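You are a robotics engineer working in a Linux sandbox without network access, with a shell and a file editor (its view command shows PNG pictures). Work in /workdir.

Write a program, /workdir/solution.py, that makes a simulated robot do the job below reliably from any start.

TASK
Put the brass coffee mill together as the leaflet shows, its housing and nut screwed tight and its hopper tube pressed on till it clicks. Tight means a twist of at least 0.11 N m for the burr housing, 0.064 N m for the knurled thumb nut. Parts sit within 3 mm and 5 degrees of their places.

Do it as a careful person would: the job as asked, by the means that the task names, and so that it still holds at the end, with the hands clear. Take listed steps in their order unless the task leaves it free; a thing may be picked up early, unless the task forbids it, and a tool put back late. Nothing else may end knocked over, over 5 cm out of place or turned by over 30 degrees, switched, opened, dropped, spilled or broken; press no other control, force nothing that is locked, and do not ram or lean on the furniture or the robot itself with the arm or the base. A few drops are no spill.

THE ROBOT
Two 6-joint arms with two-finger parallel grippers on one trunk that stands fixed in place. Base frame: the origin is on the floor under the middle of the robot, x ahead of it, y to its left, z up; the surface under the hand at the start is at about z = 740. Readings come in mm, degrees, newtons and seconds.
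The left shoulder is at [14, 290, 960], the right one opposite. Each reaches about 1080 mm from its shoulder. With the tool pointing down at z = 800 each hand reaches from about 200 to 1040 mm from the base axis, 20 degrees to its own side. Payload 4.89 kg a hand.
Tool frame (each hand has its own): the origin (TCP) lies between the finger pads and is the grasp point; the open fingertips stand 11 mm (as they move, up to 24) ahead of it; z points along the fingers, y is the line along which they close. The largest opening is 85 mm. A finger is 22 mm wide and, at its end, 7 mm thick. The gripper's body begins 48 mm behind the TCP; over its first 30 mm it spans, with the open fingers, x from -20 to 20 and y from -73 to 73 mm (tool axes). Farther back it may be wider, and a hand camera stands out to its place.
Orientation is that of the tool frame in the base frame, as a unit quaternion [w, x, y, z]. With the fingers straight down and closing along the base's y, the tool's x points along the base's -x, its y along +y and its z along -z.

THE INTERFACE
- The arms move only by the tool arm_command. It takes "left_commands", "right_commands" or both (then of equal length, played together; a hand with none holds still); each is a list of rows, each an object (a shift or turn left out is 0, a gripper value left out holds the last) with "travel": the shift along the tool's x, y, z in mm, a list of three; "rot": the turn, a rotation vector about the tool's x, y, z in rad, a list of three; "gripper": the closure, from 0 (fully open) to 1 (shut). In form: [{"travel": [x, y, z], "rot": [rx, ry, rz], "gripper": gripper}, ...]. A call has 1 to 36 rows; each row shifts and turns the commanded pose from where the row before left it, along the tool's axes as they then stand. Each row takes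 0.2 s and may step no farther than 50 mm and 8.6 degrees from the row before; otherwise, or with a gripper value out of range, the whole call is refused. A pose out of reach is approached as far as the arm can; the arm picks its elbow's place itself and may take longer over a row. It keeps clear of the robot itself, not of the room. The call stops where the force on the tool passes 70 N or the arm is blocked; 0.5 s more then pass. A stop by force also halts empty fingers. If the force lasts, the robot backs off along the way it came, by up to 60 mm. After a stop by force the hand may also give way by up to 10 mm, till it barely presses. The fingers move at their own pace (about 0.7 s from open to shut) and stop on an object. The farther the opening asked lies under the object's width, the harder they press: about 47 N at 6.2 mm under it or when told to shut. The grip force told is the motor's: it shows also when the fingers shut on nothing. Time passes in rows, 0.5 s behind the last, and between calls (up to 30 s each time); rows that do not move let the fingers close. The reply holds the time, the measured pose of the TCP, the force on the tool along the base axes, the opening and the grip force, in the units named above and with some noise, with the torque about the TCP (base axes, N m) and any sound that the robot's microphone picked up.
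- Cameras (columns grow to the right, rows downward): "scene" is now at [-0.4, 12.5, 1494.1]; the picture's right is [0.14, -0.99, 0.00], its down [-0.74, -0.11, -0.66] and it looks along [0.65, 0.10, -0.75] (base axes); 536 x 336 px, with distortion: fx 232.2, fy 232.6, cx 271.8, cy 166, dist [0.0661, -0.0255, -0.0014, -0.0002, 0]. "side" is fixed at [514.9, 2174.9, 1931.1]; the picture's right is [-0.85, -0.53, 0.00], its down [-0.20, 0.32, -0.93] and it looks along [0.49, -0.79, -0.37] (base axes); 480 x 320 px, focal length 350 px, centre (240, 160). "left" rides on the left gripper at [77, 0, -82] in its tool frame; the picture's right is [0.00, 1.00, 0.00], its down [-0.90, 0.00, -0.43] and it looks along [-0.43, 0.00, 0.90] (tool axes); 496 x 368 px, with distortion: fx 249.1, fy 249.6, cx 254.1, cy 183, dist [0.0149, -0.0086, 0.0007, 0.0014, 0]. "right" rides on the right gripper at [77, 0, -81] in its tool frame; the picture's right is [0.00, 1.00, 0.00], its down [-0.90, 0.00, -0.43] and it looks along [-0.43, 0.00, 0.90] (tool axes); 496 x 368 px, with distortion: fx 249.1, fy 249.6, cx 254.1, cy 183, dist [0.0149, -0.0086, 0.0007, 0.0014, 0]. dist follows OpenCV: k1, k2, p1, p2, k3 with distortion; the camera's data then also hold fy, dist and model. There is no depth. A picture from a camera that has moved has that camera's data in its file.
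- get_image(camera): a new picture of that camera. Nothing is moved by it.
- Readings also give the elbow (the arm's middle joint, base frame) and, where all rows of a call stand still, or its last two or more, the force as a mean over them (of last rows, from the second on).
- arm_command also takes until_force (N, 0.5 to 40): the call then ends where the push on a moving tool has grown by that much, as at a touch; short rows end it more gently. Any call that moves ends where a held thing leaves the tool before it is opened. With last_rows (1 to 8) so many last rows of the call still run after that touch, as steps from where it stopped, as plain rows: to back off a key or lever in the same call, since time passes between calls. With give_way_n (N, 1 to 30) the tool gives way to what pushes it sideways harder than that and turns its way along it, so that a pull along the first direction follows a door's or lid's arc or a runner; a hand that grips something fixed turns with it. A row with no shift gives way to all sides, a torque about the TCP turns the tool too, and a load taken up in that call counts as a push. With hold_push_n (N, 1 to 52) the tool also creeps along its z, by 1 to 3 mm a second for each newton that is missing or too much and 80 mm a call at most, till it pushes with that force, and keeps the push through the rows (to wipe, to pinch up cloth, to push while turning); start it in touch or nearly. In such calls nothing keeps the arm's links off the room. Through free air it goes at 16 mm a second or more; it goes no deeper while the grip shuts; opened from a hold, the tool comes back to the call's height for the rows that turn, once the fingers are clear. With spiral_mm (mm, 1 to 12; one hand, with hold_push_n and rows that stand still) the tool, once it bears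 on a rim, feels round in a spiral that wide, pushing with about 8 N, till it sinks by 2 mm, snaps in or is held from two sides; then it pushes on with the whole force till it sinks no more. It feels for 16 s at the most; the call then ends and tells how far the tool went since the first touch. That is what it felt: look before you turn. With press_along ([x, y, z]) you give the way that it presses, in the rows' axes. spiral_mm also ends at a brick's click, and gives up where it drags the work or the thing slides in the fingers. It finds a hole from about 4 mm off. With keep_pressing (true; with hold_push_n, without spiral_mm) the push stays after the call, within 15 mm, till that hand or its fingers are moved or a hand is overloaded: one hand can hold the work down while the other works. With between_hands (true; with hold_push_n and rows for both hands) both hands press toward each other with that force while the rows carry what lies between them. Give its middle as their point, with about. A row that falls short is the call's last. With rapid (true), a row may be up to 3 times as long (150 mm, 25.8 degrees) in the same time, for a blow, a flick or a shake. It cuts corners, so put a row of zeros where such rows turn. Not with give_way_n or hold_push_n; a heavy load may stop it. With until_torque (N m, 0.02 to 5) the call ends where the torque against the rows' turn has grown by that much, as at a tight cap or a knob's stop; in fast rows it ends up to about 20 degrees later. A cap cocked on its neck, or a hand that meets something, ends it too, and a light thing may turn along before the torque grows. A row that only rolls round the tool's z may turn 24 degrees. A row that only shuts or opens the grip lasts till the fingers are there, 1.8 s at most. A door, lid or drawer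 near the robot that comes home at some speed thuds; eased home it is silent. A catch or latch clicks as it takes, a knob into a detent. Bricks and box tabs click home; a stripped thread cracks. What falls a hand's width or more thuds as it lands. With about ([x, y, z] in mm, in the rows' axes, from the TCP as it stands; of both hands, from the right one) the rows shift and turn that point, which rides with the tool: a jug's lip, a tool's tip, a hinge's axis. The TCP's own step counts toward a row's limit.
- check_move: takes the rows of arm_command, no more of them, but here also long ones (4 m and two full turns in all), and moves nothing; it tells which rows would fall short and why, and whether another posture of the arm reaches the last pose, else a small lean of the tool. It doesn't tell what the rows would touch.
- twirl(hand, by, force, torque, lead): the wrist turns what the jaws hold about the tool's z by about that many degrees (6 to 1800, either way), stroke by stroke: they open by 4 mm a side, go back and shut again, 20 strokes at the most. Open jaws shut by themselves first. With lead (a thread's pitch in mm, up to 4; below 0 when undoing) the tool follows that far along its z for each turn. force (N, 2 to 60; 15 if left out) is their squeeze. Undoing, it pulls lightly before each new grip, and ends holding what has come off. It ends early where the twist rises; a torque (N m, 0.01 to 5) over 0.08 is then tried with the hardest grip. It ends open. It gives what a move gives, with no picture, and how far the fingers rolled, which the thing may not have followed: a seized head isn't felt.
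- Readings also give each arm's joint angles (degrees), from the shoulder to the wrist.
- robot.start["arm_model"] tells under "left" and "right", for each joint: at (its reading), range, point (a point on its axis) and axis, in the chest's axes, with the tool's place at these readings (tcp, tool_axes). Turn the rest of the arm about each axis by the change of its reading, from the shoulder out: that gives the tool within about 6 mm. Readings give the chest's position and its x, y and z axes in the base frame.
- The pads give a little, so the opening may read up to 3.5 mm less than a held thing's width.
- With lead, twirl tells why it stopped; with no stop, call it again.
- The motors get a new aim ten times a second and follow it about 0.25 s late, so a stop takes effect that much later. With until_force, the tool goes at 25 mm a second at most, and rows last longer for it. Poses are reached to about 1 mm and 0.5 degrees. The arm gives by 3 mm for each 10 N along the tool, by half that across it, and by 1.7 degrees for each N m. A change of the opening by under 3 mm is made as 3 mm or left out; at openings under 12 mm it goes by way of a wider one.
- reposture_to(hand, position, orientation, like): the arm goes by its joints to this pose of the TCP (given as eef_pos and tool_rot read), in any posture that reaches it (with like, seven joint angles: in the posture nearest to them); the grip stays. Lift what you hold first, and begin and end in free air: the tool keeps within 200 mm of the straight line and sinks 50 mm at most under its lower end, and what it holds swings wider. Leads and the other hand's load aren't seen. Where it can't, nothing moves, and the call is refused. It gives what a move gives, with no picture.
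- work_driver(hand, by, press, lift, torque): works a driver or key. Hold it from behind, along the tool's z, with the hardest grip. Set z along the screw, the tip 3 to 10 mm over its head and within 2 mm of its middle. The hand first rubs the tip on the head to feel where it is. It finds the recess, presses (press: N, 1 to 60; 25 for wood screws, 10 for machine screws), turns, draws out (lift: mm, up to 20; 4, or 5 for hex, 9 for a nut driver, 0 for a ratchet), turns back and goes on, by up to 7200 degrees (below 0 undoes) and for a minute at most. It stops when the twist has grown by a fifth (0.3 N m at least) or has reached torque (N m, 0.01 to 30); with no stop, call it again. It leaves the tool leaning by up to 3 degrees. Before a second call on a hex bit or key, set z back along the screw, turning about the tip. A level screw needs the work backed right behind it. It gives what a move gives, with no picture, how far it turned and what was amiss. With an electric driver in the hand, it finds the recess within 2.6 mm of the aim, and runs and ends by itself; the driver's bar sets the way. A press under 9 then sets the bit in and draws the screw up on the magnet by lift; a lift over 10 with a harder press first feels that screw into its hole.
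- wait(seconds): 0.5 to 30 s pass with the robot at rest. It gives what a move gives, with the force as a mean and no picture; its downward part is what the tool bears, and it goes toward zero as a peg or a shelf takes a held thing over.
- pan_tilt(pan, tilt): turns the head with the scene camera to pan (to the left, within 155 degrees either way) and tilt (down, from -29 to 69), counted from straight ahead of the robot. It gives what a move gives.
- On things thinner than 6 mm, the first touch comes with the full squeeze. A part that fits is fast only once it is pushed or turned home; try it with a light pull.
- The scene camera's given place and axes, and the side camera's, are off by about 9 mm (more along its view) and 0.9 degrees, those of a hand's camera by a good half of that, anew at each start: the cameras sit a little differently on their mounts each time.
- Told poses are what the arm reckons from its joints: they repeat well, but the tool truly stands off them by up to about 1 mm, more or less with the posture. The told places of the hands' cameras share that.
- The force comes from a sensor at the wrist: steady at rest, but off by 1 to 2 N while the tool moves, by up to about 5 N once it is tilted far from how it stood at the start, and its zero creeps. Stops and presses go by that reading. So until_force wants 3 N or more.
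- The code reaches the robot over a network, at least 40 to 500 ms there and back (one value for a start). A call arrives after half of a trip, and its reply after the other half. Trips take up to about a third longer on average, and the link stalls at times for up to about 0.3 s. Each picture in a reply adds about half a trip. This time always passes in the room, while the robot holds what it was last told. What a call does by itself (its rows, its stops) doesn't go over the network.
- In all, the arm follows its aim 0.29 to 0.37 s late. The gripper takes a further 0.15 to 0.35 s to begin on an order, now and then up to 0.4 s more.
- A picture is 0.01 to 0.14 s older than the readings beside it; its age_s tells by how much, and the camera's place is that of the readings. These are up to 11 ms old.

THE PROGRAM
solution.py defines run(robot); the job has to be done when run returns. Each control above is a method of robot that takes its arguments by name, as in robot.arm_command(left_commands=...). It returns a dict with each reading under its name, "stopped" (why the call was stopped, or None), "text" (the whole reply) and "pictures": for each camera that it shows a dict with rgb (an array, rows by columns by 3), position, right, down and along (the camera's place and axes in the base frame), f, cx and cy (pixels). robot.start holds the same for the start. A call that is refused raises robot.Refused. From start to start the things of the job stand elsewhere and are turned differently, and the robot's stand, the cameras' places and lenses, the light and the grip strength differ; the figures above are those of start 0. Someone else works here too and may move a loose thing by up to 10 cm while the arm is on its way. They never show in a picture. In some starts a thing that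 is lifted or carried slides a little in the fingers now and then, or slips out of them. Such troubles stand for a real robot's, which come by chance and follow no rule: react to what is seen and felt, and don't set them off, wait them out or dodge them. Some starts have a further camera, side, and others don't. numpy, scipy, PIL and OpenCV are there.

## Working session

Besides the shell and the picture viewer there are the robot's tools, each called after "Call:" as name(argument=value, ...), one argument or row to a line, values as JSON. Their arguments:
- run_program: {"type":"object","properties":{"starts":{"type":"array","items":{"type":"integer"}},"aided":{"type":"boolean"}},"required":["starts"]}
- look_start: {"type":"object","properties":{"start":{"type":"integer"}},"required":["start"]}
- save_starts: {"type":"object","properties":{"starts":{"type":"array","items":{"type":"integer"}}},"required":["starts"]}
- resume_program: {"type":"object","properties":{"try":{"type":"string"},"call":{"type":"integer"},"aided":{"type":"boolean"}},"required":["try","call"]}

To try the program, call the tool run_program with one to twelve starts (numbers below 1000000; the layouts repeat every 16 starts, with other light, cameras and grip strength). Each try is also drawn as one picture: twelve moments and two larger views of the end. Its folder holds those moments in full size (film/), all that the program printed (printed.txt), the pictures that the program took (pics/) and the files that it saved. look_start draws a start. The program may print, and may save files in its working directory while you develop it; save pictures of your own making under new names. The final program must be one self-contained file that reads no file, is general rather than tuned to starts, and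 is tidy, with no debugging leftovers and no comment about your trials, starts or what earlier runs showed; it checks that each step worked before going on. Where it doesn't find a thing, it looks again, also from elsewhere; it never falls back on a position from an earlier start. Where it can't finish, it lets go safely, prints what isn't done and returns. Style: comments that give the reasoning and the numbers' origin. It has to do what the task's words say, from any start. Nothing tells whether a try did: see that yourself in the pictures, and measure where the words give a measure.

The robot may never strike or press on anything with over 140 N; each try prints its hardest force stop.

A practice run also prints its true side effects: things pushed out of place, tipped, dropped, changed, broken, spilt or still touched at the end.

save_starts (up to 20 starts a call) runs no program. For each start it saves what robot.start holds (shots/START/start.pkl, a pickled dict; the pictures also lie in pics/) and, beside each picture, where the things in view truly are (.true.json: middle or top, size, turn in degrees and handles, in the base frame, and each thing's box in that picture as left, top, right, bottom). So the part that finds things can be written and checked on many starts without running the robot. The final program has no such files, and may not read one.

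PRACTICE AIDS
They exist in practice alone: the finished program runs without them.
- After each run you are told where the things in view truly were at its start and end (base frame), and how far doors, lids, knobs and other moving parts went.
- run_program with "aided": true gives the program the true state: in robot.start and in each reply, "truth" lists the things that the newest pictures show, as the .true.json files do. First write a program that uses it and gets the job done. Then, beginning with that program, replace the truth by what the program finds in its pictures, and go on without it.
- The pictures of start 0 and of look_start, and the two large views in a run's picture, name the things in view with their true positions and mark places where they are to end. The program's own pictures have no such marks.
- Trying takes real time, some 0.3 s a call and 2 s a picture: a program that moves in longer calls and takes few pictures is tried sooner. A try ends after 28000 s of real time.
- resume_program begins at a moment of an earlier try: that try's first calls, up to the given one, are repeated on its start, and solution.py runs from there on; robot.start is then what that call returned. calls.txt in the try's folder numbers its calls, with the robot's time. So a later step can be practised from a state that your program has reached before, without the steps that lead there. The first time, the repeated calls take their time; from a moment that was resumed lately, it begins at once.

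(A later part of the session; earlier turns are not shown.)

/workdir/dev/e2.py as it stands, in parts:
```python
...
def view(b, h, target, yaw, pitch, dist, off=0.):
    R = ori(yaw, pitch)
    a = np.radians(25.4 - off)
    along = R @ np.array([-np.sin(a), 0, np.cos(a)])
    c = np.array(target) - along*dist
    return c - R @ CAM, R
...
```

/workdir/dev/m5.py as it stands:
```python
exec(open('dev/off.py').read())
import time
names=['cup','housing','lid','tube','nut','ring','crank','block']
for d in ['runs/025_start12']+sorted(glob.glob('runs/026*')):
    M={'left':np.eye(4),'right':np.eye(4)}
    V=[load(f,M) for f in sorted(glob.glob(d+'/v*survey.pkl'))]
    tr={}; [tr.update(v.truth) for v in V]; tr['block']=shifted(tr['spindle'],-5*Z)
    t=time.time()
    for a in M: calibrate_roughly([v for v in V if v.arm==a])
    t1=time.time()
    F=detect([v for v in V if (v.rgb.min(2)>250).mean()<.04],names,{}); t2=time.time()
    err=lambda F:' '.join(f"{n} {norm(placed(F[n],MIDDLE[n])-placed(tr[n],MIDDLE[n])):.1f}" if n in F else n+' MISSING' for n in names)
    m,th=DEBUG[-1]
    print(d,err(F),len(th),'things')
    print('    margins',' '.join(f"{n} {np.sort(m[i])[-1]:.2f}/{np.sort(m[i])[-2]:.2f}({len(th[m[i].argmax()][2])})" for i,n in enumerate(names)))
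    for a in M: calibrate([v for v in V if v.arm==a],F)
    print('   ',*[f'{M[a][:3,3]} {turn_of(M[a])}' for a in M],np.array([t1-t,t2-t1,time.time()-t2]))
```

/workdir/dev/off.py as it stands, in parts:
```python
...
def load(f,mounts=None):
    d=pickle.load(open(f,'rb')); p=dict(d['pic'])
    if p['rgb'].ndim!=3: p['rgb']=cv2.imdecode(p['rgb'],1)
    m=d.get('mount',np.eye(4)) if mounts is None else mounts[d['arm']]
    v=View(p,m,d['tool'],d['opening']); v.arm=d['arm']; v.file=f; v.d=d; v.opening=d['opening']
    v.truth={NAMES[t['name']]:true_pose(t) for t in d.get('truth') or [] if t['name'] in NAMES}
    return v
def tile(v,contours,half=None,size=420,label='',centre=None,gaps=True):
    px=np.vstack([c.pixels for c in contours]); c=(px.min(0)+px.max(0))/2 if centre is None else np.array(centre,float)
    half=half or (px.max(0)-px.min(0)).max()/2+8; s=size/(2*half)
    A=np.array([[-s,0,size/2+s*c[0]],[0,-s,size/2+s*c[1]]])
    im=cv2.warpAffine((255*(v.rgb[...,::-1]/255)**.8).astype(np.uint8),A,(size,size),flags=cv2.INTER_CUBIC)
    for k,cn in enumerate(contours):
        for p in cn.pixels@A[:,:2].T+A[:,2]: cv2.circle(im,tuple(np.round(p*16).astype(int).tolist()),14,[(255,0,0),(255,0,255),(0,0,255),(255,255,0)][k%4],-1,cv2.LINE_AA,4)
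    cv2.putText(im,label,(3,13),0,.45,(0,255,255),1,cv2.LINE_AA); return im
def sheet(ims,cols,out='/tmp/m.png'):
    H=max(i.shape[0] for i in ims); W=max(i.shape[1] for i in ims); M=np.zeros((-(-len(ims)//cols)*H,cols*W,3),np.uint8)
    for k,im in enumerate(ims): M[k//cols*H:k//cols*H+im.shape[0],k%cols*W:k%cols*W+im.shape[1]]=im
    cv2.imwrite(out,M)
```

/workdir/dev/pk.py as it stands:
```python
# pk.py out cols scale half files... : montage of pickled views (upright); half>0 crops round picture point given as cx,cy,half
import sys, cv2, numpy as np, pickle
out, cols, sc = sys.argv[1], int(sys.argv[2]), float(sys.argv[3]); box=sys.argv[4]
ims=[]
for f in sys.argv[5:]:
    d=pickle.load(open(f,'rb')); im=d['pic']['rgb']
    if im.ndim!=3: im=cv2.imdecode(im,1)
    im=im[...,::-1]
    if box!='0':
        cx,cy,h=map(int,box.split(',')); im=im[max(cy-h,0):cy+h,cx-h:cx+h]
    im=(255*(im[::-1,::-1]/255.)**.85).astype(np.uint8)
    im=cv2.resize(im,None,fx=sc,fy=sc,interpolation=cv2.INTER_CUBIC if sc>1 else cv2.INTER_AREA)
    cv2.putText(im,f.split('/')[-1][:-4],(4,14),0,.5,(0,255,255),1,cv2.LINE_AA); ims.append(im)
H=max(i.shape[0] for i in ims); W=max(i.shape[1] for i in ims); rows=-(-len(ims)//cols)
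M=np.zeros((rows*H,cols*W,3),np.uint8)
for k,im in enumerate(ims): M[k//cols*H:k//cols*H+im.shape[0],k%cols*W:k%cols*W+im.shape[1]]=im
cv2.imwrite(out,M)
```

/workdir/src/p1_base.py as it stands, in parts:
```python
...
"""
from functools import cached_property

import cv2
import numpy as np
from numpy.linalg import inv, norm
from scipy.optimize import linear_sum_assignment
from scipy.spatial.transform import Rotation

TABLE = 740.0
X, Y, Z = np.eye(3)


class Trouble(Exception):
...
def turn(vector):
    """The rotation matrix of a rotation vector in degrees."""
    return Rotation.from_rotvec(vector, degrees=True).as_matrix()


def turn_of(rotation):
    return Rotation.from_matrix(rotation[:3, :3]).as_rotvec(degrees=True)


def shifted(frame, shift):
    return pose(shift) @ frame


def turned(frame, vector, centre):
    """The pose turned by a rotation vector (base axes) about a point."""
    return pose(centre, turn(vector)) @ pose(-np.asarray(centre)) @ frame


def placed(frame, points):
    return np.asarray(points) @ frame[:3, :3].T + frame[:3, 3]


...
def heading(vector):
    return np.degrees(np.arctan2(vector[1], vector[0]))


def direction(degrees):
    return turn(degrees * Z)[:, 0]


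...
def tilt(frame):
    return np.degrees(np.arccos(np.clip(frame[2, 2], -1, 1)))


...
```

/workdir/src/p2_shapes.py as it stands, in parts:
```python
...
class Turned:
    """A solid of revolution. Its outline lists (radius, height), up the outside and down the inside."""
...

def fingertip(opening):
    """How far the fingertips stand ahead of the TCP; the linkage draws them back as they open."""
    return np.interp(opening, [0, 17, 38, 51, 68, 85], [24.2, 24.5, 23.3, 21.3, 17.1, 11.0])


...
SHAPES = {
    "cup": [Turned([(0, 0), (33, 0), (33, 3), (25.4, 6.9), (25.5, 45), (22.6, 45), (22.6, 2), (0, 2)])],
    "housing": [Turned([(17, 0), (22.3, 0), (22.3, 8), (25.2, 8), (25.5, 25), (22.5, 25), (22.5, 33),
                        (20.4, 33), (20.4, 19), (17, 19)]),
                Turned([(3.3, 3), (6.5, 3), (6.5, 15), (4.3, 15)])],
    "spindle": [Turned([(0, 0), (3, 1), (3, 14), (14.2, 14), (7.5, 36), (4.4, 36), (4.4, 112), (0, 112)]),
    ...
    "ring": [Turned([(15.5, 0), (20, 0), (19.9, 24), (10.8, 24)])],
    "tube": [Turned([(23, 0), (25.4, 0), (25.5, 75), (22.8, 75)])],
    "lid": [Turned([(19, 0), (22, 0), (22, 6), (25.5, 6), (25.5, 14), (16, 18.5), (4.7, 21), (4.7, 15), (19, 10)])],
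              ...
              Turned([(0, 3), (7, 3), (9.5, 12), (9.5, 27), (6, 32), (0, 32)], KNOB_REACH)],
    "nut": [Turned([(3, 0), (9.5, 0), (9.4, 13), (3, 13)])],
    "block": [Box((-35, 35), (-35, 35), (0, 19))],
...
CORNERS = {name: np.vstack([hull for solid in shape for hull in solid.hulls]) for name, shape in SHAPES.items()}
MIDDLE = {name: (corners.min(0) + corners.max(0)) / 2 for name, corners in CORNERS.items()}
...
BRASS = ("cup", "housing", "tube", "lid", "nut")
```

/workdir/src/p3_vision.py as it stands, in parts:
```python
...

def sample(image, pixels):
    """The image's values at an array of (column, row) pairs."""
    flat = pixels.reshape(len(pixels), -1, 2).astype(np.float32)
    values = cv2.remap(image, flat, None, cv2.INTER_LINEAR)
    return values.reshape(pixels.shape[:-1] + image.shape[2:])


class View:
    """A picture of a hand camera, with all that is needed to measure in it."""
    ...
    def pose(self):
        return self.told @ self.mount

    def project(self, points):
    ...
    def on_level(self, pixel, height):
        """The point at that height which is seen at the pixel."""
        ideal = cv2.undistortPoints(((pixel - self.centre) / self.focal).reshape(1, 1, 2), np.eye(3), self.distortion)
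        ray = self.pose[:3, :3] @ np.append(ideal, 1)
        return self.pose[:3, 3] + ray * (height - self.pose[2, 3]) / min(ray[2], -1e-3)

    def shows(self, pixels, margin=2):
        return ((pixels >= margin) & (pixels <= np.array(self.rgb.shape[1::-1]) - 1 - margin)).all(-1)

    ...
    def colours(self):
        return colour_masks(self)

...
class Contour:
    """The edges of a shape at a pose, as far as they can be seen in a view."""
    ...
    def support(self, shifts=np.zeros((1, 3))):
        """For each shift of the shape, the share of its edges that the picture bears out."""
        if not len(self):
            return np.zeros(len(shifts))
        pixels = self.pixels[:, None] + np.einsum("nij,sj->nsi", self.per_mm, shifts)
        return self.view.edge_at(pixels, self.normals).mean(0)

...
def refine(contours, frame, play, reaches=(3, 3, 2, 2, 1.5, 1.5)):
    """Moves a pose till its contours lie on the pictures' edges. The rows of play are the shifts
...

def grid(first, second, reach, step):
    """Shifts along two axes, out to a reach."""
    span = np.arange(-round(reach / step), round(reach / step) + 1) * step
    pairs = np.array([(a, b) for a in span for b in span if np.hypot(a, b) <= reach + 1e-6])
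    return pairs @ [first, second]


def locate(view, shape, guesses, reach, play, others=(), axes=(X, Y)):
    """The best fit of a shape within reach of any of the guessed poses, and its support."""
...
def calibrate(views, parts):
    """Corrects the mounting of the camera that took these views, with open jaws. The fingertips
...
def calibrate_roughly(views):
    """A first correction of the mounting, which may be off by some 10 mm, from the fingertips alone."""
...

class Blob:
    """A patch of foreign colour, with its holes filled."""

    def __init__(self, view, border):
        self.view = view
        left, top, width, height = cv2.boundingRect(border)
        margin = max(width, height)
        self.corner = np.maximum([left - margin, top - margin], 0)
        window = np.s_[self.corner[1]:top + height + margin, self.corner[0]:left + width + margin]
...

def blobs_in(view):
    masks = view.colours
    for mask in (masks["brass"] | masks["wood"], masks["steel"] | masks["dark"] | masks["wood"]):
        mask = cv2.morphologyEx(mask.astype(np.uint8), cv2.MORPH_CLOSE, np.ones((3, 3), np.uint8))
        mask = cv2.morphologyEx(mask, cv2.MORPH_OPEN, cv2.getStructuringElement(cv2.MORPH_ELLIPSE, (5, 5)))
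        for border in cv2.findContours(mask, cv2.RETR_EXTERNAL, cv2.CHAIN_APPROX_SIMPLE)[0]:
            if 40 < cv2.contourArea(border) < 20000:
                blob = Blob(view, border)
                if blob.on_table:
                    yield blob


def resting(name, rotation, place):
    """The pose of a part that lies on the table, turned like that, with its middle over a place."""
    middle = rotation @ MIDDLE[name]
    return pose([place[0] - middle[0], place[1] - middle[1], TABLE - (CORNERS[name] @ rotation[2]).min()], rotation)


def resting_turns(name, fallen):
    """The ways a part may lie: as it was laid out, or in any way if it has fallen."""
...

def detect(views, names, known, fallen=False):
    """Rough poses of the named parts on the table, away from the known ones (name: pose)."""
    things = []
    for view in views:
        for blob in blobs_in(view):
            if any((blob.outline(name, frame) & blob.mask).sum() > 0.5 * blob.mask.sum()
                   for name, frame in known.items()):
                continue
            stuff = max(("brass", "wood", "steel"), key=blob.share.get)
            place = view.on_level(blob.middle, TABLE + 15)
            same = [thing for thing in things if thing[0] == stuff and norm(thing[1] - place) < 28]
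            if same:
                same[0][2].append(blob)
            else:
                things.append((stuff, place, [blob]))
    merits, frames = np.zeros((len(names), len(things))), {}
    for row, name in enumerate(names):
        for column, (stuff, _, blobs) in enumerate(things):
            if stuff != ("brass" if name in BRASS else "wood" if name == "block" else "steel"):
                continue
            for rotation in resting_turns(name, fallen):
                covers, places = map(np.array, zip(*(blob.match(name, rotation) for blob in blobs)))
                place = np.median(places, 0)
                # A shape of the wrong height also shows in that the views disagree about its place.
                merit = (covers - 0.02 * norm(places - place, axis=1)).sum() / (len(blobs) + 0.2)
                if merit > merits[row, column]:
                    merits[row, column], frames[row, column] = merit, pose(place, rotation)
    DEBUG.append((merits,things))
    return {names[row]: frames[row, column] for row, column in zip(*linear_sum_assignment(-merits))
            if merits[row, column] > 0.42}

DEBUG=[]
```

View /tmp/m.png

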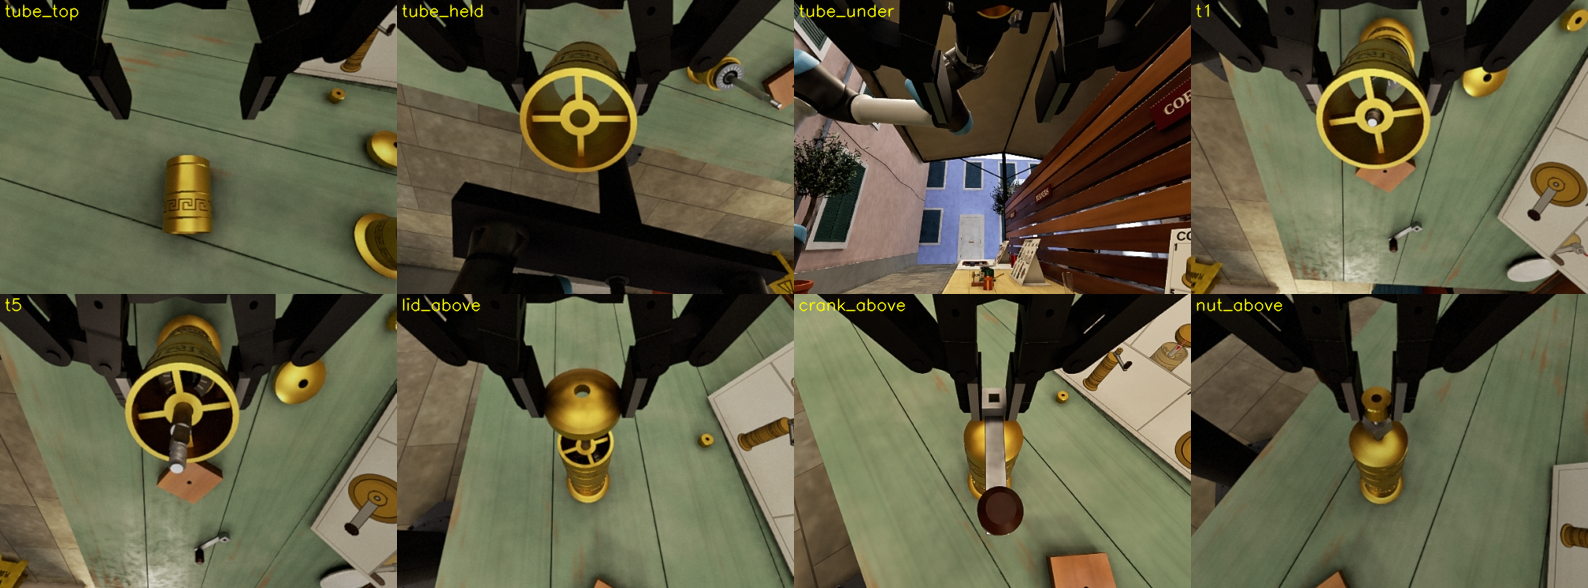

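```bash
cd /workdir && cat > /tmp/a.py <<'E'
exec(open('dev/off.py').read())
M={'left':pose([-4.3,0.5,-3.8],turn([0.44,-0.05,0.91])),'right':pose([0.5,0.1,3.1],turn([-0.43,-0.09,-0.65]))}
V=[load(f,M) for f in sorted(glob.glob('runs/025_start12/v*tube.pkl'))]
T,s=locate(V[-1],SHAPES['tube'],[turned(V[-1].truth['tube'],a*Z,placed(V[-1].truth['tube'],MIDDLE['tube'])) for a in range(0,180,5)],4,[5,5,0,0,0,5]); print(s)
T=refine([Contour(v,SHAPES['tube'],T) for v in V],T,[5,5,0,0,0,5])
ims=[]
for v in V[::2]:
    e=placed(inv(T),v.pose[:3,3]); a=np.radians(heading(e)+np.arange(-60,60,.5)); z=np.arange(0,75,.2)
    P=np.stack(np.broadcast_arrays(25.5*np.cos(a)[:,None],25.5*np.sin(a)[:,None],z[None]),-1)
    im=sample(v.rgb,v.project(placed(T,P))); ims.append(im[...,::-1].astype(np.uint8))
    p=im[...,1].mean(0); p=p-cv2.GaussianBlur(p[None],(0,0),8)[0]
    print([ (round(z[i],1),round(p[i])) for i in range(1,len(z)-1) if p[i]<min(p[i-1],p[i+1]) and p[i]<-2])
# hub
d=pickle.load(open('runs/013_start8/tube_held.pkl','rb')); r=d['read']; c=d['cam']; w,x,y,z=r[c+'_tool_rot']
tool=pose(r[c+'_eef_pos'],Rotation.from_quat([x,y,z,w]).as_matrix())
v=View(d['pic'],np.eye(4),tool,51); F=pose(np.array(d['truth']['hopper tube']['centre'])-37.5*Z)
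F,s=locate(v,SHAPES['tube'],[shifted(F,k*Z) for k in range(-9,10,2)],10,[5,5,5,3,3,0]); print(s,F[:3,3],tilt(F))
for zz in range(64,73):
    print(zz,[ (ri,round(Contour(v,[Turned([(0,zz-.1),(ri,zz-.1),(ri,zz),(0,zz)])],F,bare=True).support()[0],2)) for ri in (4.6,4.8,5,5.2,8.5,9,9.5)])
ims.append(tile(v,[Contour(v,SHAPES['tube'],F)],size=375))
sheet(ims,4,'/tmp/a.png')
E
python3 /tmp/a.py; python3 dev/pk.py /tmp/b.png 4 0.756 0 runs/026_start45/v*survey.pkl; python3 -c "
import cv2,numpy as np
a,b=cv2.imread('/tmp/a.png'),cv2.imread('/tmp/b.png'); w=min(a.shape[1],b.shape[1]); cv2.imwrite('/tmp/m.png',np.vstack([a[:,:w],b[:,:w]]))"; python3 dev/m5.py
```

```text
0.7308418463944024
[(np.float64(1.8), -2), (np.float64(8.6), -21), (np.float64(38.8), -24), (np.float64(46.0), -28), (np.float64(49.4), -9), (np.float64(52.2), -6), (np.float64(55.8), -30), (np.float64(62.8), -29)]
[(np.float64(9.2), -25), (np.float64(39.2), -26), (np.float64(46.2), -28), (np.float64(49.6), -10), (np.float64(52.4), -4), (np.float64(56.0), -25), (np.float64(63.2), -23)]
[(np.float64(8.6), -28), (np.float64(38.8), -30), (np.float64(46.0), -30), (np.float64(49.2), -9), (np.float64(52.2), -5), (np.float64(55.8), -30), (np.float64(63.0), -27)]
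0.7951220785028911 [587.66 357.56 979.18] 0.7229983642810065
64 [(4.6, np.float64(0.87)), (4.8, np.float64(0.89)), (5, np.float64(0.89)), (5.2, np.float64(0.85)), (8.5, np.float64(0.29)), (9, np.float64(0.55)), (9.5, np.float64(0.67))]
65 [(4.6, np.float64(0.91)), (4.8, np.float64(0.92)), (5, np.float64(0.92)), (5.2, np.float64(0.9)), (8.5, np.float64(0.35)), (9, np.float64(0.67)), (9.5, np.float64(0.68))]
66 [(4.6, np.float64(0.89)), (4.8, np.float64(0.9)), (5, np.float64(0.89)), (5.2, np.float64(0.86)), (8.5, np.float64(0.4)), (9, np.float64(0.65)), (9.5, np.float64(0.69))]
67 [(4.6, np.float64(0.76)), (4.8, np.float64(0.78)), (5, np.float64(0.75)), (5.2, np.float64(0.68)), (8.5, np.float64(0.4)), (9, np.float64(0.51)), (9.5, np.float64(0.6))]
68 [(4.6, np.float64(0.49)), (4.8, np.float64(0.48)), (5, np.float64(0.48)), (5.2, np.float64(0.49)), (8.5, np.float64(0.4)), (9, np.float64(0.4)), (9.5, np.float64(0.36))]
69 [(4.6, np.float64(0.27)), (4.8, np.float64(0.27)), (5, np.float64(0.27)), (5.2, np.float64(0.29)), (8.5, np.float64(0.32)), (9, np.float64(0.25)), (9.5, np.float64(0.22))]
70 [(4.6, np.float64(0.13)), (4.8, np.float64(0.13)), (5, np.float64(0.15)), (5.2, np.float64(0.16)), (8.5, np.float64(0.2)), (9, np.float64(0.16)), (9.5, np.float64(0.14))]
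71 [(4.6, np.float64(0.05)), (4.8, np.float64(0.06)), (5, np.float64(0.08)), (5.2, np.float64(0.14)), (8.5, np.float64(0.15)), (9, np.float64(0.1)), (9.5, np.float64(0.1))]
72 [(4.6, np.float64(0.1)), (4.8, np.float64(0.13)), (5, np.float64(0.16)), (5.2, np.float64(0.19)), (8.5, np.float64(0.18)), (9, np.float64(0.11)), (9.5, np.float64(0.07))]
runs/025_start12 cup 0.5 housing 2.3 lid 3.9 tube 1.6 nut 2.3 ring 1.3 crank 3.8 block 1.1 15 things
    margins cup 0.86/0.38(5) housing 0.57/0.42(5) lid 0.45/0.43(3) tube 0.61/0.48(6) nut 0.80/0.30(3) ring 0.81/0.16(3) crank 0.66/0.23(4) block 0.67/0.14(6)
    [-4.8   0.62 -4.38] [0.21 0.02 0.55] [1.36 0.25 2.83] [-0.5  -0.43 -0.42] [1.37 0.67 0.71]
runs/026_start16 cup 2.5 housing 1.3 lid 1.9 tube 2.5 nut 3.3 ring 10.9 crank 2.3 block 3.2 17 things
    margins cup 0.85/0.56(2) housing 0.82/0.68(4) lid 0.89/0.80(4) tube 0.79/0.61(2) nut 0.79/0.28(4) ring 0.58/0.22(4) crank 0.69/0.20(2) block 0.72/0.16(9)
    [1.51 1.51 2.61] [0.23 0.13 0.29] [1.77 1.1  0.89] [0.14 0.03 0.08] [1.32 0.61 0.74]
runs/026_start19 cup 2.7 housing 1.1 lid 0.4 tube 1.3 nut 1.4 ring 2.5 crank 8.1 block 2.9 15 things
    margins cup 0.65/0.52(5) housing 0.83/0.58(4) lid 0.84/0.83(4) tube 0.80/0.35(1) nut 0.71/0.21(5) ring 0.76/0.29(4) crank 0.54/0.25(1) block 0.69/0.24(3)
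    [5.93 3.27 8.32] [ 0.07 -0.17 -0.18] [-1.45  3.95  3.9 ] [ 0.1   0.46 -0.3 ] [1.34 0.62 0.76]
runs/026_start21 cup 3.0 housing 2.5 lid 2.2 tube 1.1 nut 1.5 ring 1.7 crank 2.1 block 3.2 12 things
    margins cup 0.85/0.57(4) housing 0.84/0.67(6) lid 0.86/0.76(3) tube 0.87/0.51(3) nut 0.77/0.22(2) ring 0.79/0.17(4) crank 0.58/0.23(3) block 0.78/0.13(7)
    [-0.44  2.21  5.45] [-0.08 -0.16 -0.23] [ 0.9  -3.82  1.74] [0.04 0.07 0.45] [1.36 0.63 0.75]
runs/026_start22 cup 0.5 housing 1.3 lid 1.3 tube 0.5 nut 1.1 ring 1.0 crank 3.1 block 2.2 11 things
    margins cup 0.87/0.50(4) housing 0.81/0.65(4) lid 0.85/0.77(4) tube 0.84/0.52(4) nut 0.68/0.21(4) ring 0.83/0.18(4) crank 0.67/0.21(3) block 0.62/0.07(8)
    [ 1.75 -1.34  1.79] [-0.16 -0.04  0.18] [ 2.29 -0.43 -8.23] [ 0.2  -0.14  0.21] [1.36 0.62 0.83]
runs/026_start25 cup 2.3 housing 3.9 lid 2.3 tube 2.8 nut 1.8 ring 2.0 crank 1.2 block 1.0 11 things
    margins cup 0.84/0.56(4) housing 0.80/0.65(2) lid 0.85/0.81(2) tube 0.82/0.46(4) nut 0.71/0.24(3) ring 0.85/0.17(6) crank 0.69/0.23(4) block 0.72/0.27(11)
    [  5.17  -0.88 -13.03] [-0.24  0.23  0.37] [ 2.77  1.35 -9.95] [0.32 0.05 0.24] [1.34 0.61 0.6 ]
runs/026_start30 cup 0.9 housing 0.6 lid 1.1 tube 6.4 nut 2.1 ring 5.3 crank 5.5 block 1.5 11 things
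    margins cup 0.76/0.40(2) housing 0.61/0.56(3) lid 0.81/0.58(3) tube 0.59/0.53(2) nut 0.63/0.32(1) ring 0.76/0.18(1) crank 0.54/0.26(1) block 0.75/0.06(2)
    [ 2.41 -0.44 10.08] [ 0.37  0.08 -0.73] [ 0.42 -1.09 -7.55] [-0.12  0.02  0.23] [1.34 0.35 0.71]
runs/026_start31 cup 0.7 housing 1.8 lid 0.8 tube 0.7 nut 2.5 ring 1.0 crank 1.1 block 4.9 15 things
    margins cup 0.74/0.53(5) housing 0.74/0.66(4) lid 0.89/0.69(3) tube 0.83/0.41(4) nut 0.60/0.46(4) ring 0.86/0.21(4) crank 0.73/0.22(3) block 0.77/0.68(1)
    [0.1  5.43 1.08] [ 0.02 -0.16 -0.12] [-0.77  2.87  0.41] [-0.01  0.3  -0.15] [1.3  0.64 0.66]
runs/026_start45 cup 3.4 housing 158.0 lid 2.3 tube 2.4 nut 4.6 ring 2.1 crank 4.3 block 1.8 19 things
    margins cup 0.66/0.53(6) housing 0.62/0.53(3) lid 0.83/0.40(3) tube 0.79/0.51(2) nut 0.68/0.32(5) ring 0.76/0.19(2) crank 0.70/0.21(2) block 0.59/0.32(7)
    [ 1.02 -0.49 -3.27] [-0.23  0.38  0.06] [ 1.55 -1.83 -3.87] [ 0.44  0.25 -0.44] [1.33 0.63 0.66]
```

View /tmp/m.png

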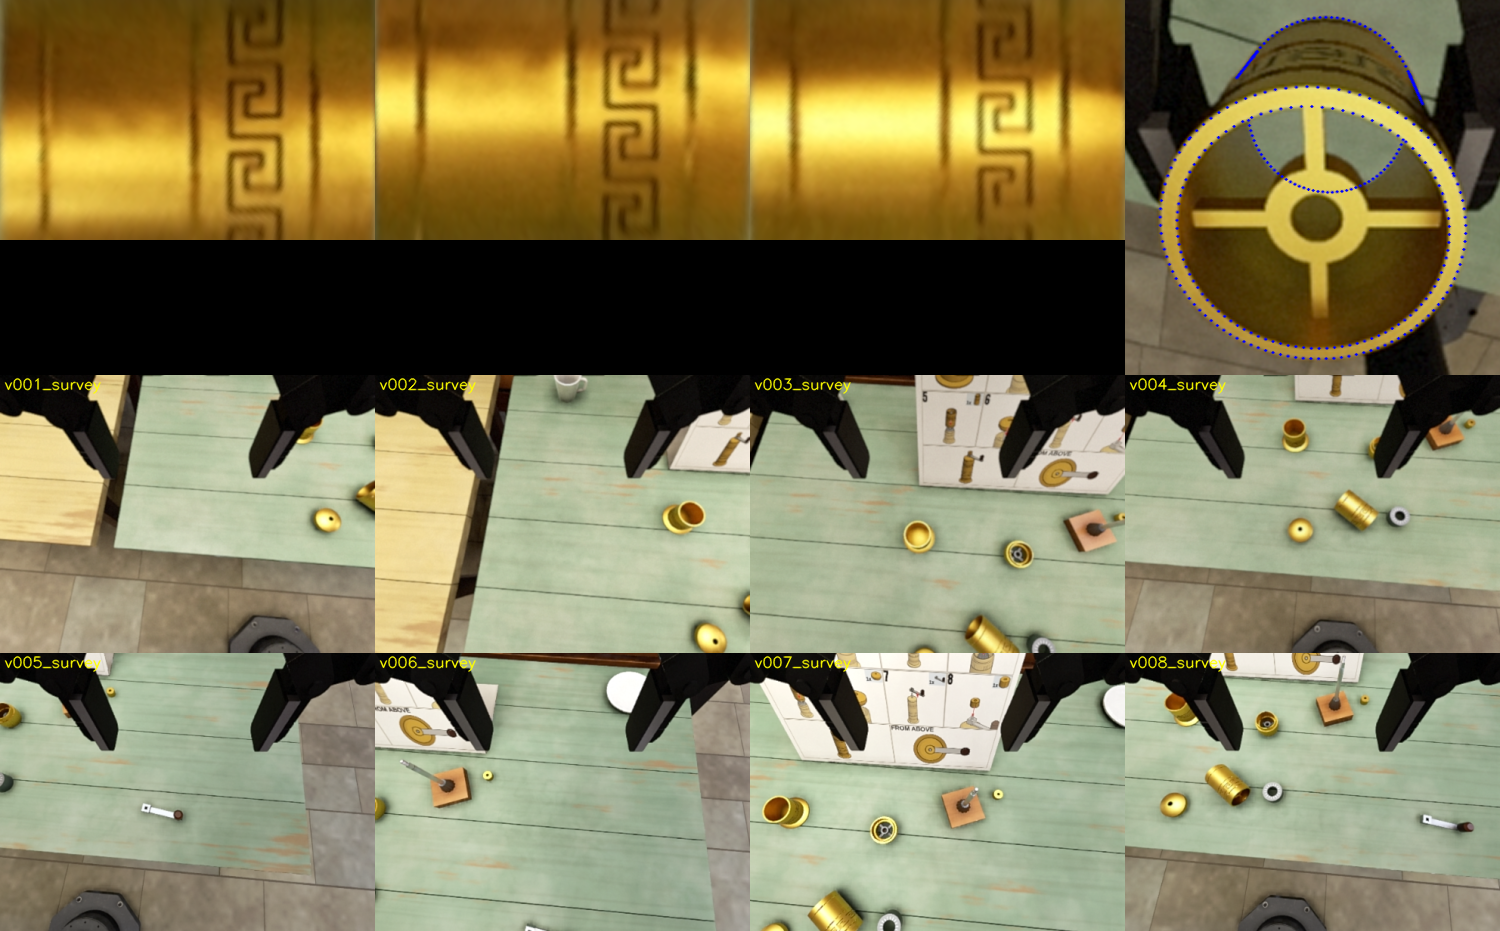

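```bash
cd /workdir && python3 - <<'E'
s=open('src/p2_shapes.py').read()
s=s.replace('''    "tube": [Turned([(23, 0), (25.4, 0), (25.5, 75), (22.8, 75)])],''','''    # The tube's wall, the hub of its spider, and the engraved band that marks its upper half.
    "tube": [sleeve(22.9, 25.5, 0, 75), sleeve(4.8, 9.3, 59.5, 65.5),
             sleeve(24, 25.5, 45.5, 56.5), sleeve(24, 25.5, 38.5, 63.5)],''')
s=s.replace('''    "nut": [Turned([(3, 0), (9.5, 0), (9.4, 13), (3, 13)])],''','''    "nut": [sleeve(3, 9.5, 0, 13)],''')
s=s.replace('''def fingertip(opening):''','''def sleeve(inner, outer, low, high):
    return Turned([(inner, low), (outer, low), (outer, high), (inner, high)])


def fingertip(opening):''')
open('src/p2_shapes.py','w').write(s)
s=open('src/p3_vision.py').read()
i=s.index('class Blob:'); j=s.index('def blobs_in')
s=s[:i]+'''def silhouette(view, shape, frame, window=np.s_[0:, 0:]):
    """Where a shape covers the picture, or a window of it."""
    mask = np.zeros(view.rgb[window].shape[:2], np.uint8)
    for hull in (hull for solid in shape for hull in solid.hulls):
        pixels = view.project(placed(frame, hull)) - [window[1].start, window[0].start]
        cv2.fillConvexPoly(mask, cv2.convexHull(np.round(8 * pixels).astype(np.int32)), 1, shift=3)
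    return mask > 0


class Blob:
    """A patch of foreign colour, with its holes filled."""

    def __init__(self, view, border):
        self.view = view
        left, top, width, height = cv2.boundingRect(border)
        margin = max(width, height)
        self.corner = np.maximum([left - margin, top - margin], 0)
        self.window = np.s_[self.corner[1]:top + height + margin, self.corner[0]:left + width + margin]
        mask = cv2.fillPoly(np.zeros(view.rgb[self.window].shape[:2], np.uint8), [border - self.corner], 1)
        around = cv2.dilate(mask, np.ones((13, 13), np.uint8)) > cv2.dilate(mask, np.ones((7, 7), np.uint8))
        self.mask = mask > 0
        self.middle = np.argwhere(self.mask).mean(0)[::-1] + self.corner
        self.stuff = max(("brass", "wood", "steel"), key=lambda stuff: view.colours[stuff][self.window][self.mask].sum())
        self.on_table = view.colours["table"][self.window][around].mean() > 0.35

    def outline(self, name, frame):
        return silhouette(self.view, SHAPES[name], frame, self.window)

    def match(self, name, rotation):
        """How well the part, resting on the table like that, covers the blob (0 to 1), and where."""
        frame = resting(name, rotation, (0, 0))
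        middle = placed(frame, MIDDLE[name])
        target = self.view.on_level(self.middle, middle[2])
        frame = shifted(frame, target - middle)
        drawn = np.argwhere(self.outline(name, frame))
        if len(drawn):
            frame = shifted(frame, target - self.view.on_level(drawn.mean(0)[::-1] + self.corner, middle[2]))
        drawn = self.outline(name, frame)
        return (drawn & self.mask).sum() / (drawn | self.mask).sum(), frame


'''+s[j:]
i=s.index('def blobs_in'); j=s.index('def resting(')
s=s[:i]+'''def blobs_in(view):
    """The blobs on the table that neither the picture's border nor a finger cuts off."""
    masks = view.colours
    fingers = silhouette(view, *view.fingers)
    for mask in (masks["brass"] | masks["wood"], masks["steel"] | masks["dark"] | masks["wood"]):
        mask = cv2.morphologyEx(mask.astype(np.uint8), cv2.MORPH_CLOSE, np.ones((3, 3), np.uint8))
        mask = cv2.morphologyEx(mask, cv2.MORPH_OPEN, cv2.getStructuringElement(cv2.MORPH_ELLIPSE, (5, 5)))
        for border in cv2.findContours(mask, cv2.RETR_EXTERNAL, cv2.CHAIN_APPROX_SIMPLE)[0]:
            columns, rows = border[:, 0].T
            if 40 < cv2.contourArea(border) < 20000 and view.shows(border).all() and not fingers[rows, columns].any():
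                blob = Blob(view, border)
                if blob.on_table:
                    yield blob


'''+s[j:]
i=s.index('def detect(')
s=s[:i]+'''def detect(views, names, known, fallen=False):
    """Rough poses of the named parts on the table, away from the known ones (name: pose).
    Each blob suggests poses; the edges in the three nearest views that show a pose judge it."""
    blobs = [blob for view in views for blob in blobs_in(view)
             if all((blob.outline(*part) & blob.mask).sum() < 0.5 * blob.mask.sum() for part in known.items())]
    others = [(SHAPES[name], frame) for name, frame in known.items()]
    claims = []
    for name in names:
        stuff = "brass" if name in BRASS else "wood" if name == "block" else "steel"
        matches = [max((blob.match(name, rotation) for rotation in resting_turns(name, fallen)), key=first)
                   for blob in blobs if blob.stuff == stuff]
        places = []
        for cover, frame in sorted(matches, key=first, reverse=True):
            place = placed(frame, MIDDLE[name])
            if cover < 0.45 or any(norm(place - other) < 15 for other in places):
                continue
            places.append(place)
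            clear = [view for view in views if view.shows(view.project(placed(frame, CORNERS[name]))).all()
                     and not (silhouette(view, SHAPES[name], frame) & silhouette(view, *view.fingers)).any()]
            clear.sort(key=lambda view: norm(view.pose[:3, 3] - place))
            fits = [locate(view, SHAPES[name], variants(name, frame, fallen), 6, ON_TABLE, others) for view in clear[:3]]
            if fits:
                claims.append((cover + np.mean([support for _, support in fits]), name, fits[0][0]))
                DEBUG.append((name,place,cover,[support for _, support in fits]))
    found = {}
    for merit, name, frame in sorted(claims, key=first, reverse=True):
        gaps = [norm(placed(frame, MIDDLE[name]) - placed(where, MIDDLE[other])) for other, where in found.items()]
        if merit > 0.9 and name not in found and min(gaps, default=np.inf) > 30:
            found[name] = frame
    return found

DEBUG=[]
'''
s=s.replace('''def detect(''','''def variants(name, frame, fallen):
    """Poses that a blob's outline can hardly tell apart: a little turned, or end for end."""
    middle = placed(frame, MIDDLE[name])
    lying = abs(tilt(frame) - 90) < 45
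    yaws = [-5, 0, 5] if lying or name in ("crank", "block") else [0]
    turns = [turn(yaw * Z) for yaw in yaws]
    if name in BRASS + ("ring",) and (fallen or name == "tube"):
        turns += [turn(180 * (Z if lying else X)) @ rotation for rotation in turns]
    return [resting(name, rotation @ frame[:3, :3], middle) for rotation in turns]


def detect(''')
s=s.replace('''def sample(image''','''# How far a fit may shift (mm) and turn (degrees) a part that rests on the table.
ON_TABLE = (3, 3, 0.5, 0, 0, 5)


def sample(image''',1)
s=s.replace("def grid(first, second, reach, step):","def grid(one, other, reach, step):").replace("return pairs @ [first, second]","return pairs @ [one, other]")
open('src/p3_vision.py','w').write(s)
s=open('src/p1_base.py').read()
s=s.replace("from scipy.optimize import linear_sum_assignment\n","").replace("from functools import cached_property\n","from functools import cached_property\nfrom operator import itemgetter\n").replace("X, Y, Z = np.eye(3)\n","X, Y, Z = np.eye(3)\nfirst = itemgetter(0)\n")
open('src/p1_base.py','w').write(s)
E
cat > dev/m5.py <<'E'
exec(open('dev/off.py').read())
import time
names=['cup','housing','lid','tube','nut','ring','crank','block']
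for d in ['runs/025_start12']+sorted(glob.glob('runs/026*')):
    M={'left':np.eye(4),'right':np.eye(4)}
    V=[load(f,M) for f in sorted(glob.glob(d+'/v*survey.pkl'))]
    tr={}; [tr.update(v.truth) for v in V]; tr['block']=shifted(tr['spindle'],-5*Z)
    for a in M: calibrate_roughly([v for v in V if v.arm==a])
    t1=time.time(); DEBUG.clear()
    F=detect([v for v in V if (v.rgb.min(2)>250).mean()<.04],names,{}); t2=time.time()
    print(d,' '.join(f"{n} {norm(placed(F[n],MIDDLE[n])-placed(tr[n],MIDDLE[n])):.1f}" if n in F else n+' MISSING' for n in names),f'{t2-t1:.1f}s', 'tube dir',round(heading(F['tube'][:3,2])),round(heading(tr['tube'][:3,2])))
    o=[]
    for n in names:
        ok=[(c+np.mean(s),c,np.mean(s)) for m,p,c,s in DEBUG if m==n and norm(p-placed(tr[n],MIDDLE[n]))<20] or [(0,0,0)]
        bad=[(c+np.mean(s),c,np.mean(s)) for m,p,c,s in DEBUG if m==n and norm(p-placed(tr[n],MIDDLE[n]))>20] or [(0,0,0)]
        o.append('%s %.2f+%.2f/%.2f+%.2f'%(n,*max(ok)[1:],*max(bad)[1:]))
    print('   ',*o)
E
python3 dev/m5.py
```

```text
runs/025_start12 cup 2.9 housing 358.2 lid 350.6 tube 2.4 nut 2.1 ring 2.7 crank 3.4 block 2.5 5.8s tube dir 18 17
    cup 0.97+0.75/0.59+0.53 housing 0.93+0.68/0.87+0.58 lid 0.97+0.74/0.95+0.77 tube 0.96+0.48/0.91+0.46 nut 0.89+0.80/0.00+0.00 ring 0.94+0.70/0.00+0.00 crank 0.83+0.67/0.00+0.00 block 0.88+0.69/0.00+0.00
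runs/026_start16 cup 4.7 housing 1.6 lid 2.2 tube 1.8 nut 2.8 ring 1.7 crank 3.1 block 3.3 4.1s tube dir -6 -7
    cup 0.98+0.71/0.59+0.41 housing 0.92+0.59/0.88+0.51 lid 0.96+0.72/0.95+0.62 tube 0.91+0.41/0.81+0.61 nut 0.88+0.77/0.00+0.00 ring 0.92+0.70/0.00+0.00 crank 0.79+0.69/0.00+0.00 block 0.90+0.65/0.00+0.00
runs/026_start19 cup 2.6 housing 2.0 lid 0.2 tube 0.9 nut 0.5 ring 0.5 crank 3.9 block 1.6 5.3s tube dir 134 134
    cup 0.96+0.73/0.59+0.47 housing 0.94+0.65/0.92+0.46 lid 0.97+0.76/0.95+0.71 tube 0.96+0.47/0.89+0.44 nut 0.84+0.70/0.00+0.00 ring 0.91+0.67/0.00+0.00 crank 0.71+0.49/0.00+0.00 block 0.80+0.67/0.00+0.00
runs/026_start21 cup 1.2 housing 1.7 lid 1.0 tube 1.2 nut 1.2 ring 0.6 crank 2.7 block 2.0 5.5s tube dir -15 -15
    cup 0.98+0.74/0.71+0.49 housing 0.95+0.67/0.86+0.54 lid 0.96+0.72/0.90+0.73 tube 0.96+0.49/0.87+0.46 nut 0.92+0.80/0.00+0.00 ring 0.94+0.69/0.00+0.00 crank 0.76+0.48/0.00+0.00 block 0.90+0.68/0.00+0.00
runs/026_start22 cup 2.2 housing 1.8 lid 1.3 tube 1.6 nut 2.2 ring 1.9 crank 1.9 block 1.9 5.6s tube dir 80 80
    cup 0.98+0.76/0.60+0.46 housing 0.94+0.61/0.89+0.60 lid 0.95+0.77/0.95+0.60 tube 0.92+0.48/0.86+0.53 nut 0.80+0.71/0.00+0.00 ring 0.93+0.70/0.00+0.00 crank 0.82+0.49/0.00+0.00 block 0.90+0.70/0.00+0.00
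runs/026_start25 cup 1.9 housing 274.8 lid 275.2 tube 1.9 nut 2.5 ring 2.4 crank 1.8 block 1.2 4.2s tube dir -99 81
    cup 0.96+0.75/0.60+0.50 housing 0.94+0.61/0.82+0.59 lid 0.92+0.77/0.97+0.75 tube 0.91+0.44/0.84+0.56 nut 0.83+0.78/0.00+0.00 ring 0.94+0.74/0.00+0.00 crank 0.85+0.65/0.00+0.00 block 0.88+0.72/0.00+0.00
runs/026_start30 cup 2.0 housing 2.6 lid 1.4 tube 2.2 nut 1.9 ring 4.4 crank 2.7 block 0.5 3.0s tube dir 114 -66
    cup 0.90+0.72/0.57+0.45 housing 0.92+0.61/0.81+0.50 lid 0.93+0.69/0.94+0.63 tube 0.91+0.35/0.83+0.46 nut 0.73+0.54/0.00+0.00 ring 0.91+0.64/0.00+0.00 crank 0.65+0.57/0.00+0.00 block 0.86+0.64/0.00+0.00
runs/026_start31 cup 1.0 housing 1.3 lid 0.1 tube 0.7 nut 2.4 ring 0.1 crank 1.9 block 1.1 5.0s tube dir 23 23
    cup 0.98+0.77/0.59+0.39 housing 0.95+0.52/0.91+0.47 lid 0.97+0.75/0.92+0.50 tube 0.91+0.46/0.91+0.45 nut 0.85+0.66/0.00+0.00 ring 0.95+0.68/0.00+0.00 crank 0.81+0.66/0.00+0.00 block 0.93+0.65/0.00+0.00
runs/026_start45 cup 2.3 housing 4.0 lid 2.1 tube 2.7 nut 2.6 ring 3.6 crank 3.3 block 2.8 4.9s tube dir 49 -131
    cup 0.93+0.78/0.55+0.49 housing 0.89+0.65/0.86+0.51 lid 0.95+0.75/0.94+0.70 tube 0.93+0.46/0.91+0.49 nut 0.77+0.72/0.55+0.26 ring 0.89+0.74/0.00+0.00 crank 0.80+0.68/0.00+0.00 block 0.81+0.72/0.00+0.00
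```

```bash
cd /workdir && python3 - <<'E'
s=open('src/p2_shapes.py').read()
s=s.replace('''    # The tube's wall, the hub of its spider, and the engraved band that marks its upper half.
    "tube": [sleeve(22.9, 25.5, 0, 75), sleeve(4.8, 9.3, 59.5, 65.5),
             sleeve(24, 25.5, 45.5, 56.5), sleeve(24, 25.5, 38.5, 63.5)],''','''    "tube": [sleeve(22.9, 25.5, 0, 75), sleeve(4.8, 9.3, 59.5, 65.5)],''')
open('src/p2_shapes.py','w').write(s)
s=open('src/p3_vision.py').read()
s=s.replace('''        self.stuff = max(("brass", "wood", "steel"), key=lambda stuff: view.colours[stuff][self.window][self.mask].sum())
''','''        self.share = {stuff: found[self.window][self.mask].mean() for stuff, found in view.colours.items()}
        self.stuff = max(("brass", "wood", "steel"), key=self.share.get)
''')
s=s.replace('''        return (drawn & self.mask).sum() / (drawn | self.mask).sum(), frame
''','''        cover = (drawn & self.mask).sum() / (drawn | self.mask).sum()
        # Lid and housing have nearly one outline, but the housing shows steel and table inside.
        if name in ("lid", "housing") and (self.share["brass"] > 0.88) != (name == "lid"):
            cover -= 0.25
        return cover, frame
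''')
s=s.replace('''    if name in BRASS + ("ring",) and (fallen or name == "tube"):''','''    if fallen and name in ("housing", "ring", "tube", "lid"):''')
s=s.replace('''def detect(''','''def engraving(view, frame):
    """How much more of the engraved band shows on a tube's upper half, where it belongs, than on
    its lower half (-1 to 1)."""
    facing = heading(placed(inv(frame), view.pose[:3, 3]))
    flank = np.array([25.5 * direction(facing + angle) for angle in range(-45, 46, 3)])
    roughness = []
    for start in (43, 16):    # the band spans 45 to 57 mm of the tube's 75
        points = flank[:, None] + np.outer(np.arange(start, start + 16.1, 1), Z)
        light = np.log(sample(view.rgb, view.project(placed(frame, points))).sum(2) + 20)
        roughness.append(abs(2 * light[:, 2:-2] - light[:, 4:] - light[:, :-4]).mean())
    return (roughness[0] - roughness[1]) / (sum(roughness) + 1e-6)


def detect(''')
open('src/p3_vision.py','w').write(s)
s=open('dev/m5.py').read()
s+='''    print('    engr',np.array([engraving(v,locate(v,SHAPES['tube'],[F['tube']],5,ON_TABLE)[0]) for v in V if v.shows(v.project(placed(F['tube'],CORNERS['tube']))).all()]))
    for a in M:
        W=[v for v in V if v.arm==a]
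        for k in range(1):
            G={n:locate(min(W,key=lambda v:norm(v.pose[:3,3]-f[:3,3])),SHAPES[n],[f],6,ON_TABLE)[0] for n,f in F.items()}
            calibrate(W,G)
    print('   ',*[f'{M[a][:3,3]} {turn_of(M[a])}' for a in M])
'''
open('dev/m5.py','w').write(s)
E
python3 dev/m5.py
```

```text
runs/025_start12 cup 2.9 housing 4.5 lid 1.1 tube 2.3 nut 2.1 ring 2.7 crank 3.4 block 2.5 3.1s tube dir 18 17
    cup 0.97+0.75/0.59+0.53 housing 0.93+0.68/0.62+0.58 lid 0.97+0.74/0.70+0.77 tube 0.96+0.64/0.91+0.37 nut 0.89+0.80/0.00+0.00 ring 0.94+0.70/0.00+0.00 crank 0.83+0.67/0.00+0.00 block 0.88+0.69/0.00+0.00
    engr [0.67 0.77 0.74 0.61 0.9  0.26]
    [-4.96 -0.02 -4.03] [-0.11  0.1   0.57] [1.35 0.22 2.96] [-0.5  -0.44 -0.42]
runs/026_start16 cup 4.7 housing 1.6 lid 2.2 tube 1.8 nut 2.8 ring 1.7 crank 3.1 block 3.3 2.7s tube dir -6 -7
    cup 0.98+0.71/0.59+0.41 housing 0.92+0.59/0.63+0.51 lid 0.96+0.72/0.70+0.62 tube 0.91+0.54/0.81+0.49 nut 0.88+0.77/0.00+0.00 ring 0.92+0.70/0.00+0.00 crank 0.79+0.69/0.00+0.00 block 0.90+0.65/0.00+0.00
    engr [0.83 0.73]
    [1.44 1.54 2.7 ] [0.27 0.17 0.3 ] [1.85 1.26 0.66] [0.17 0.   0.08]
runs/026_start19 cup 2.6 housing 2.0 lid 0.2 tube 0.9 nut 0.5 ring 0.5 crank 3.9 block 1.6 3.0s tube dir 133 134
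    cup 0.96+0.73/0.59+0.47 housing 0.94+0.65/0.67+0.46 lid 0.97+0.76/0.70+0.71 tube 0.96+0.61/0.89+0.34 nut 0.84+0.70/0.00+0.00 ring 0.91+0.67/0.00+0.00 crank 0.71+0.49/0.00+0.00 block 0.80+0.67/0.00+0.00
    engr [0.01 0.86]
    [5.9  3.23 8.42] [ 0.07 -0.16 -0.18] [-1.47  3.78  4.12] [ 0.03  0.45 -0.33]
runs/026_start21 cup 1.2 housing 1.7 lid 1.0 tube 1.2 nut 1.2 ring 0.6 crank 2.7 block 2.0 3.2s tube dir 165 -15
    cup 0.98+0.74/0.71+0.49 housing 0.95+0.67/0.61+0.54 lid 0.96+0.72/0.82+0.68 tube 0.96+0.59/0.87+0.37 nut 0.92+0.80/0.00+0.00 ring 0.94+0.69/0.00+0.00 crank 0.76+0.48/0.00+0.00 block 0.90+0.68/0.00+0.00
    engr [-0.74 -0.82 -0.9   0.23]
    [-0.42  2.22  5.52] [-0.06 -0.17 -0.24] [ 0.91 -3.85  1.77] [0.03 0.06 0.45]
runs/026_start22 cup 2.2 housing 1.8 lid 1.3 tube 1.6 nut 2.2 ring 1.9 crank 1.9 block 1.9 3.1s tube dir 80 80
    cup 0.98+0.76/0.60+0.46 housing 0.94+0.61/0.64+0.60 lid 0.95+0.77/0.70+0.60 tube 0.92+0.64/0.88+0.37 nut 0.80+0.71/0.00+0.00 ring 0.93+0.70/0.00+0.00 crank 0.82+0.49/0.00+0.00 block 0.90+0.70/0.00+0.00
    engr [0.77 0.85 0.85 0.81]
    [ 1.72 -1.38  1.84] [-0.16 -0.02  0.18] [ 2.27 -0.41 -8.15] [ 0.22 -0.12  0.21]
runs/026_start25 cup 1.9 housing 2.9 lid 2.3 tube 1.9 nut 2.5 ring 2.4 crank 1.8 block 1.2 2.5s tube dir 81 81
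    cup 0.96+0.75/0.60+0.50 housing 0.94+0.61/0.57+0.59 lid 0.92+0.77/0.72+0.75 tube 0.91+0.66/0.84+0.41 nut 0.83+0.78/0.00+0.00 ring 0.94+0.74/0.00+0.00 crank 0.85+0.65/0.00+0.00 block 0.88+0.72/0.00+0.00
    engr [0.7  0.78 0.71 0.66]
    [  5.22  -0.99 -12.69] [-0.23  0.2   0.36] [ 2.83  1.37 -9.93] [0.33 0.01 0.22]
runs/026_start30 cup 2.0 housing 2.6 lid 1.4 tube 2.2 nut 1.9 ring 4.4 crank 2.7 block 0.5 1.9s tube dir 114 -66
    cup 0.90+0.72/0.57+0.45 housing 0.92+0.61/0.71+0.41 lid 0.93+0.69/0.69+0.63 tube 0.91+0.55/0.83+0.36 nut 0.73+0.54/0.00+0.00 ring 0.91+0.64/0.00+0.00 crank 0.65+0.57/0.00+0.00 block 0.86+0.64/0.00+0.00
    engr [-0.03 -0.64 -0.74]
    [ 2.64 -0.49 10.2 ] [ 0.36  0.01 -0.64] [ 0.7  -3.03 -7.29] [-1.02 -0.09  0.43]
runs/026_start31 cup 1.0 housing 1.3 lid 0.1 tube 0.7 nut 2.4 ring 0.1 crank 1.9 block 1.1 2.9s tube dir 23 23
    cup 0.98+0.77/0.59+0.39 housing 0.95+0.52/0.66+0.47 lid 0.97+0.75/0.82+0.52 tube 0.91+0.59/0.91+0.37 nut 0.85+0.66/0.00+0.00 ring 0.95+0.68/0.00+0.00 crank 0.81+0.66/0.00+0.00 block 0.93+0.65/0.00+0.00
    engr [0.85 0.87 0.85 0.82]
    [0.11 5.38 1.19] [ 0.02 -0.16 -0.12] [-0.74  2.83  0.51] [-0.02  0.27 -0.18]
runs/026_start45 cup 2.3 housing 3.7 lid 2.1 tube 2.7 nut 2.6 ring 3.6 crank 3.3 block 2.8 3.0s tube dir 49 -131
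    cup 0.93+0.78/0.55+0.49 housing 0.88+0.64/0.61+0.51 lid 0.95+0.75/0.88+0.69 tube 0.93+0.67/0.90+0.38 nut 0.77+0.72/0.55+0.26 ring 0.89+0.74/0.00+0.00 crank 0.80+0.68/0.00+0.00 block 0.81+0.72/0.00+0.00
    engr [-0.75 -0.9 ]
    [ 0.98 -0.54 -3.24] [-0.25  0.4   0.06] [ 1.62 -1.8  -3.86] [ 0.46  0.22 -0.45]
```

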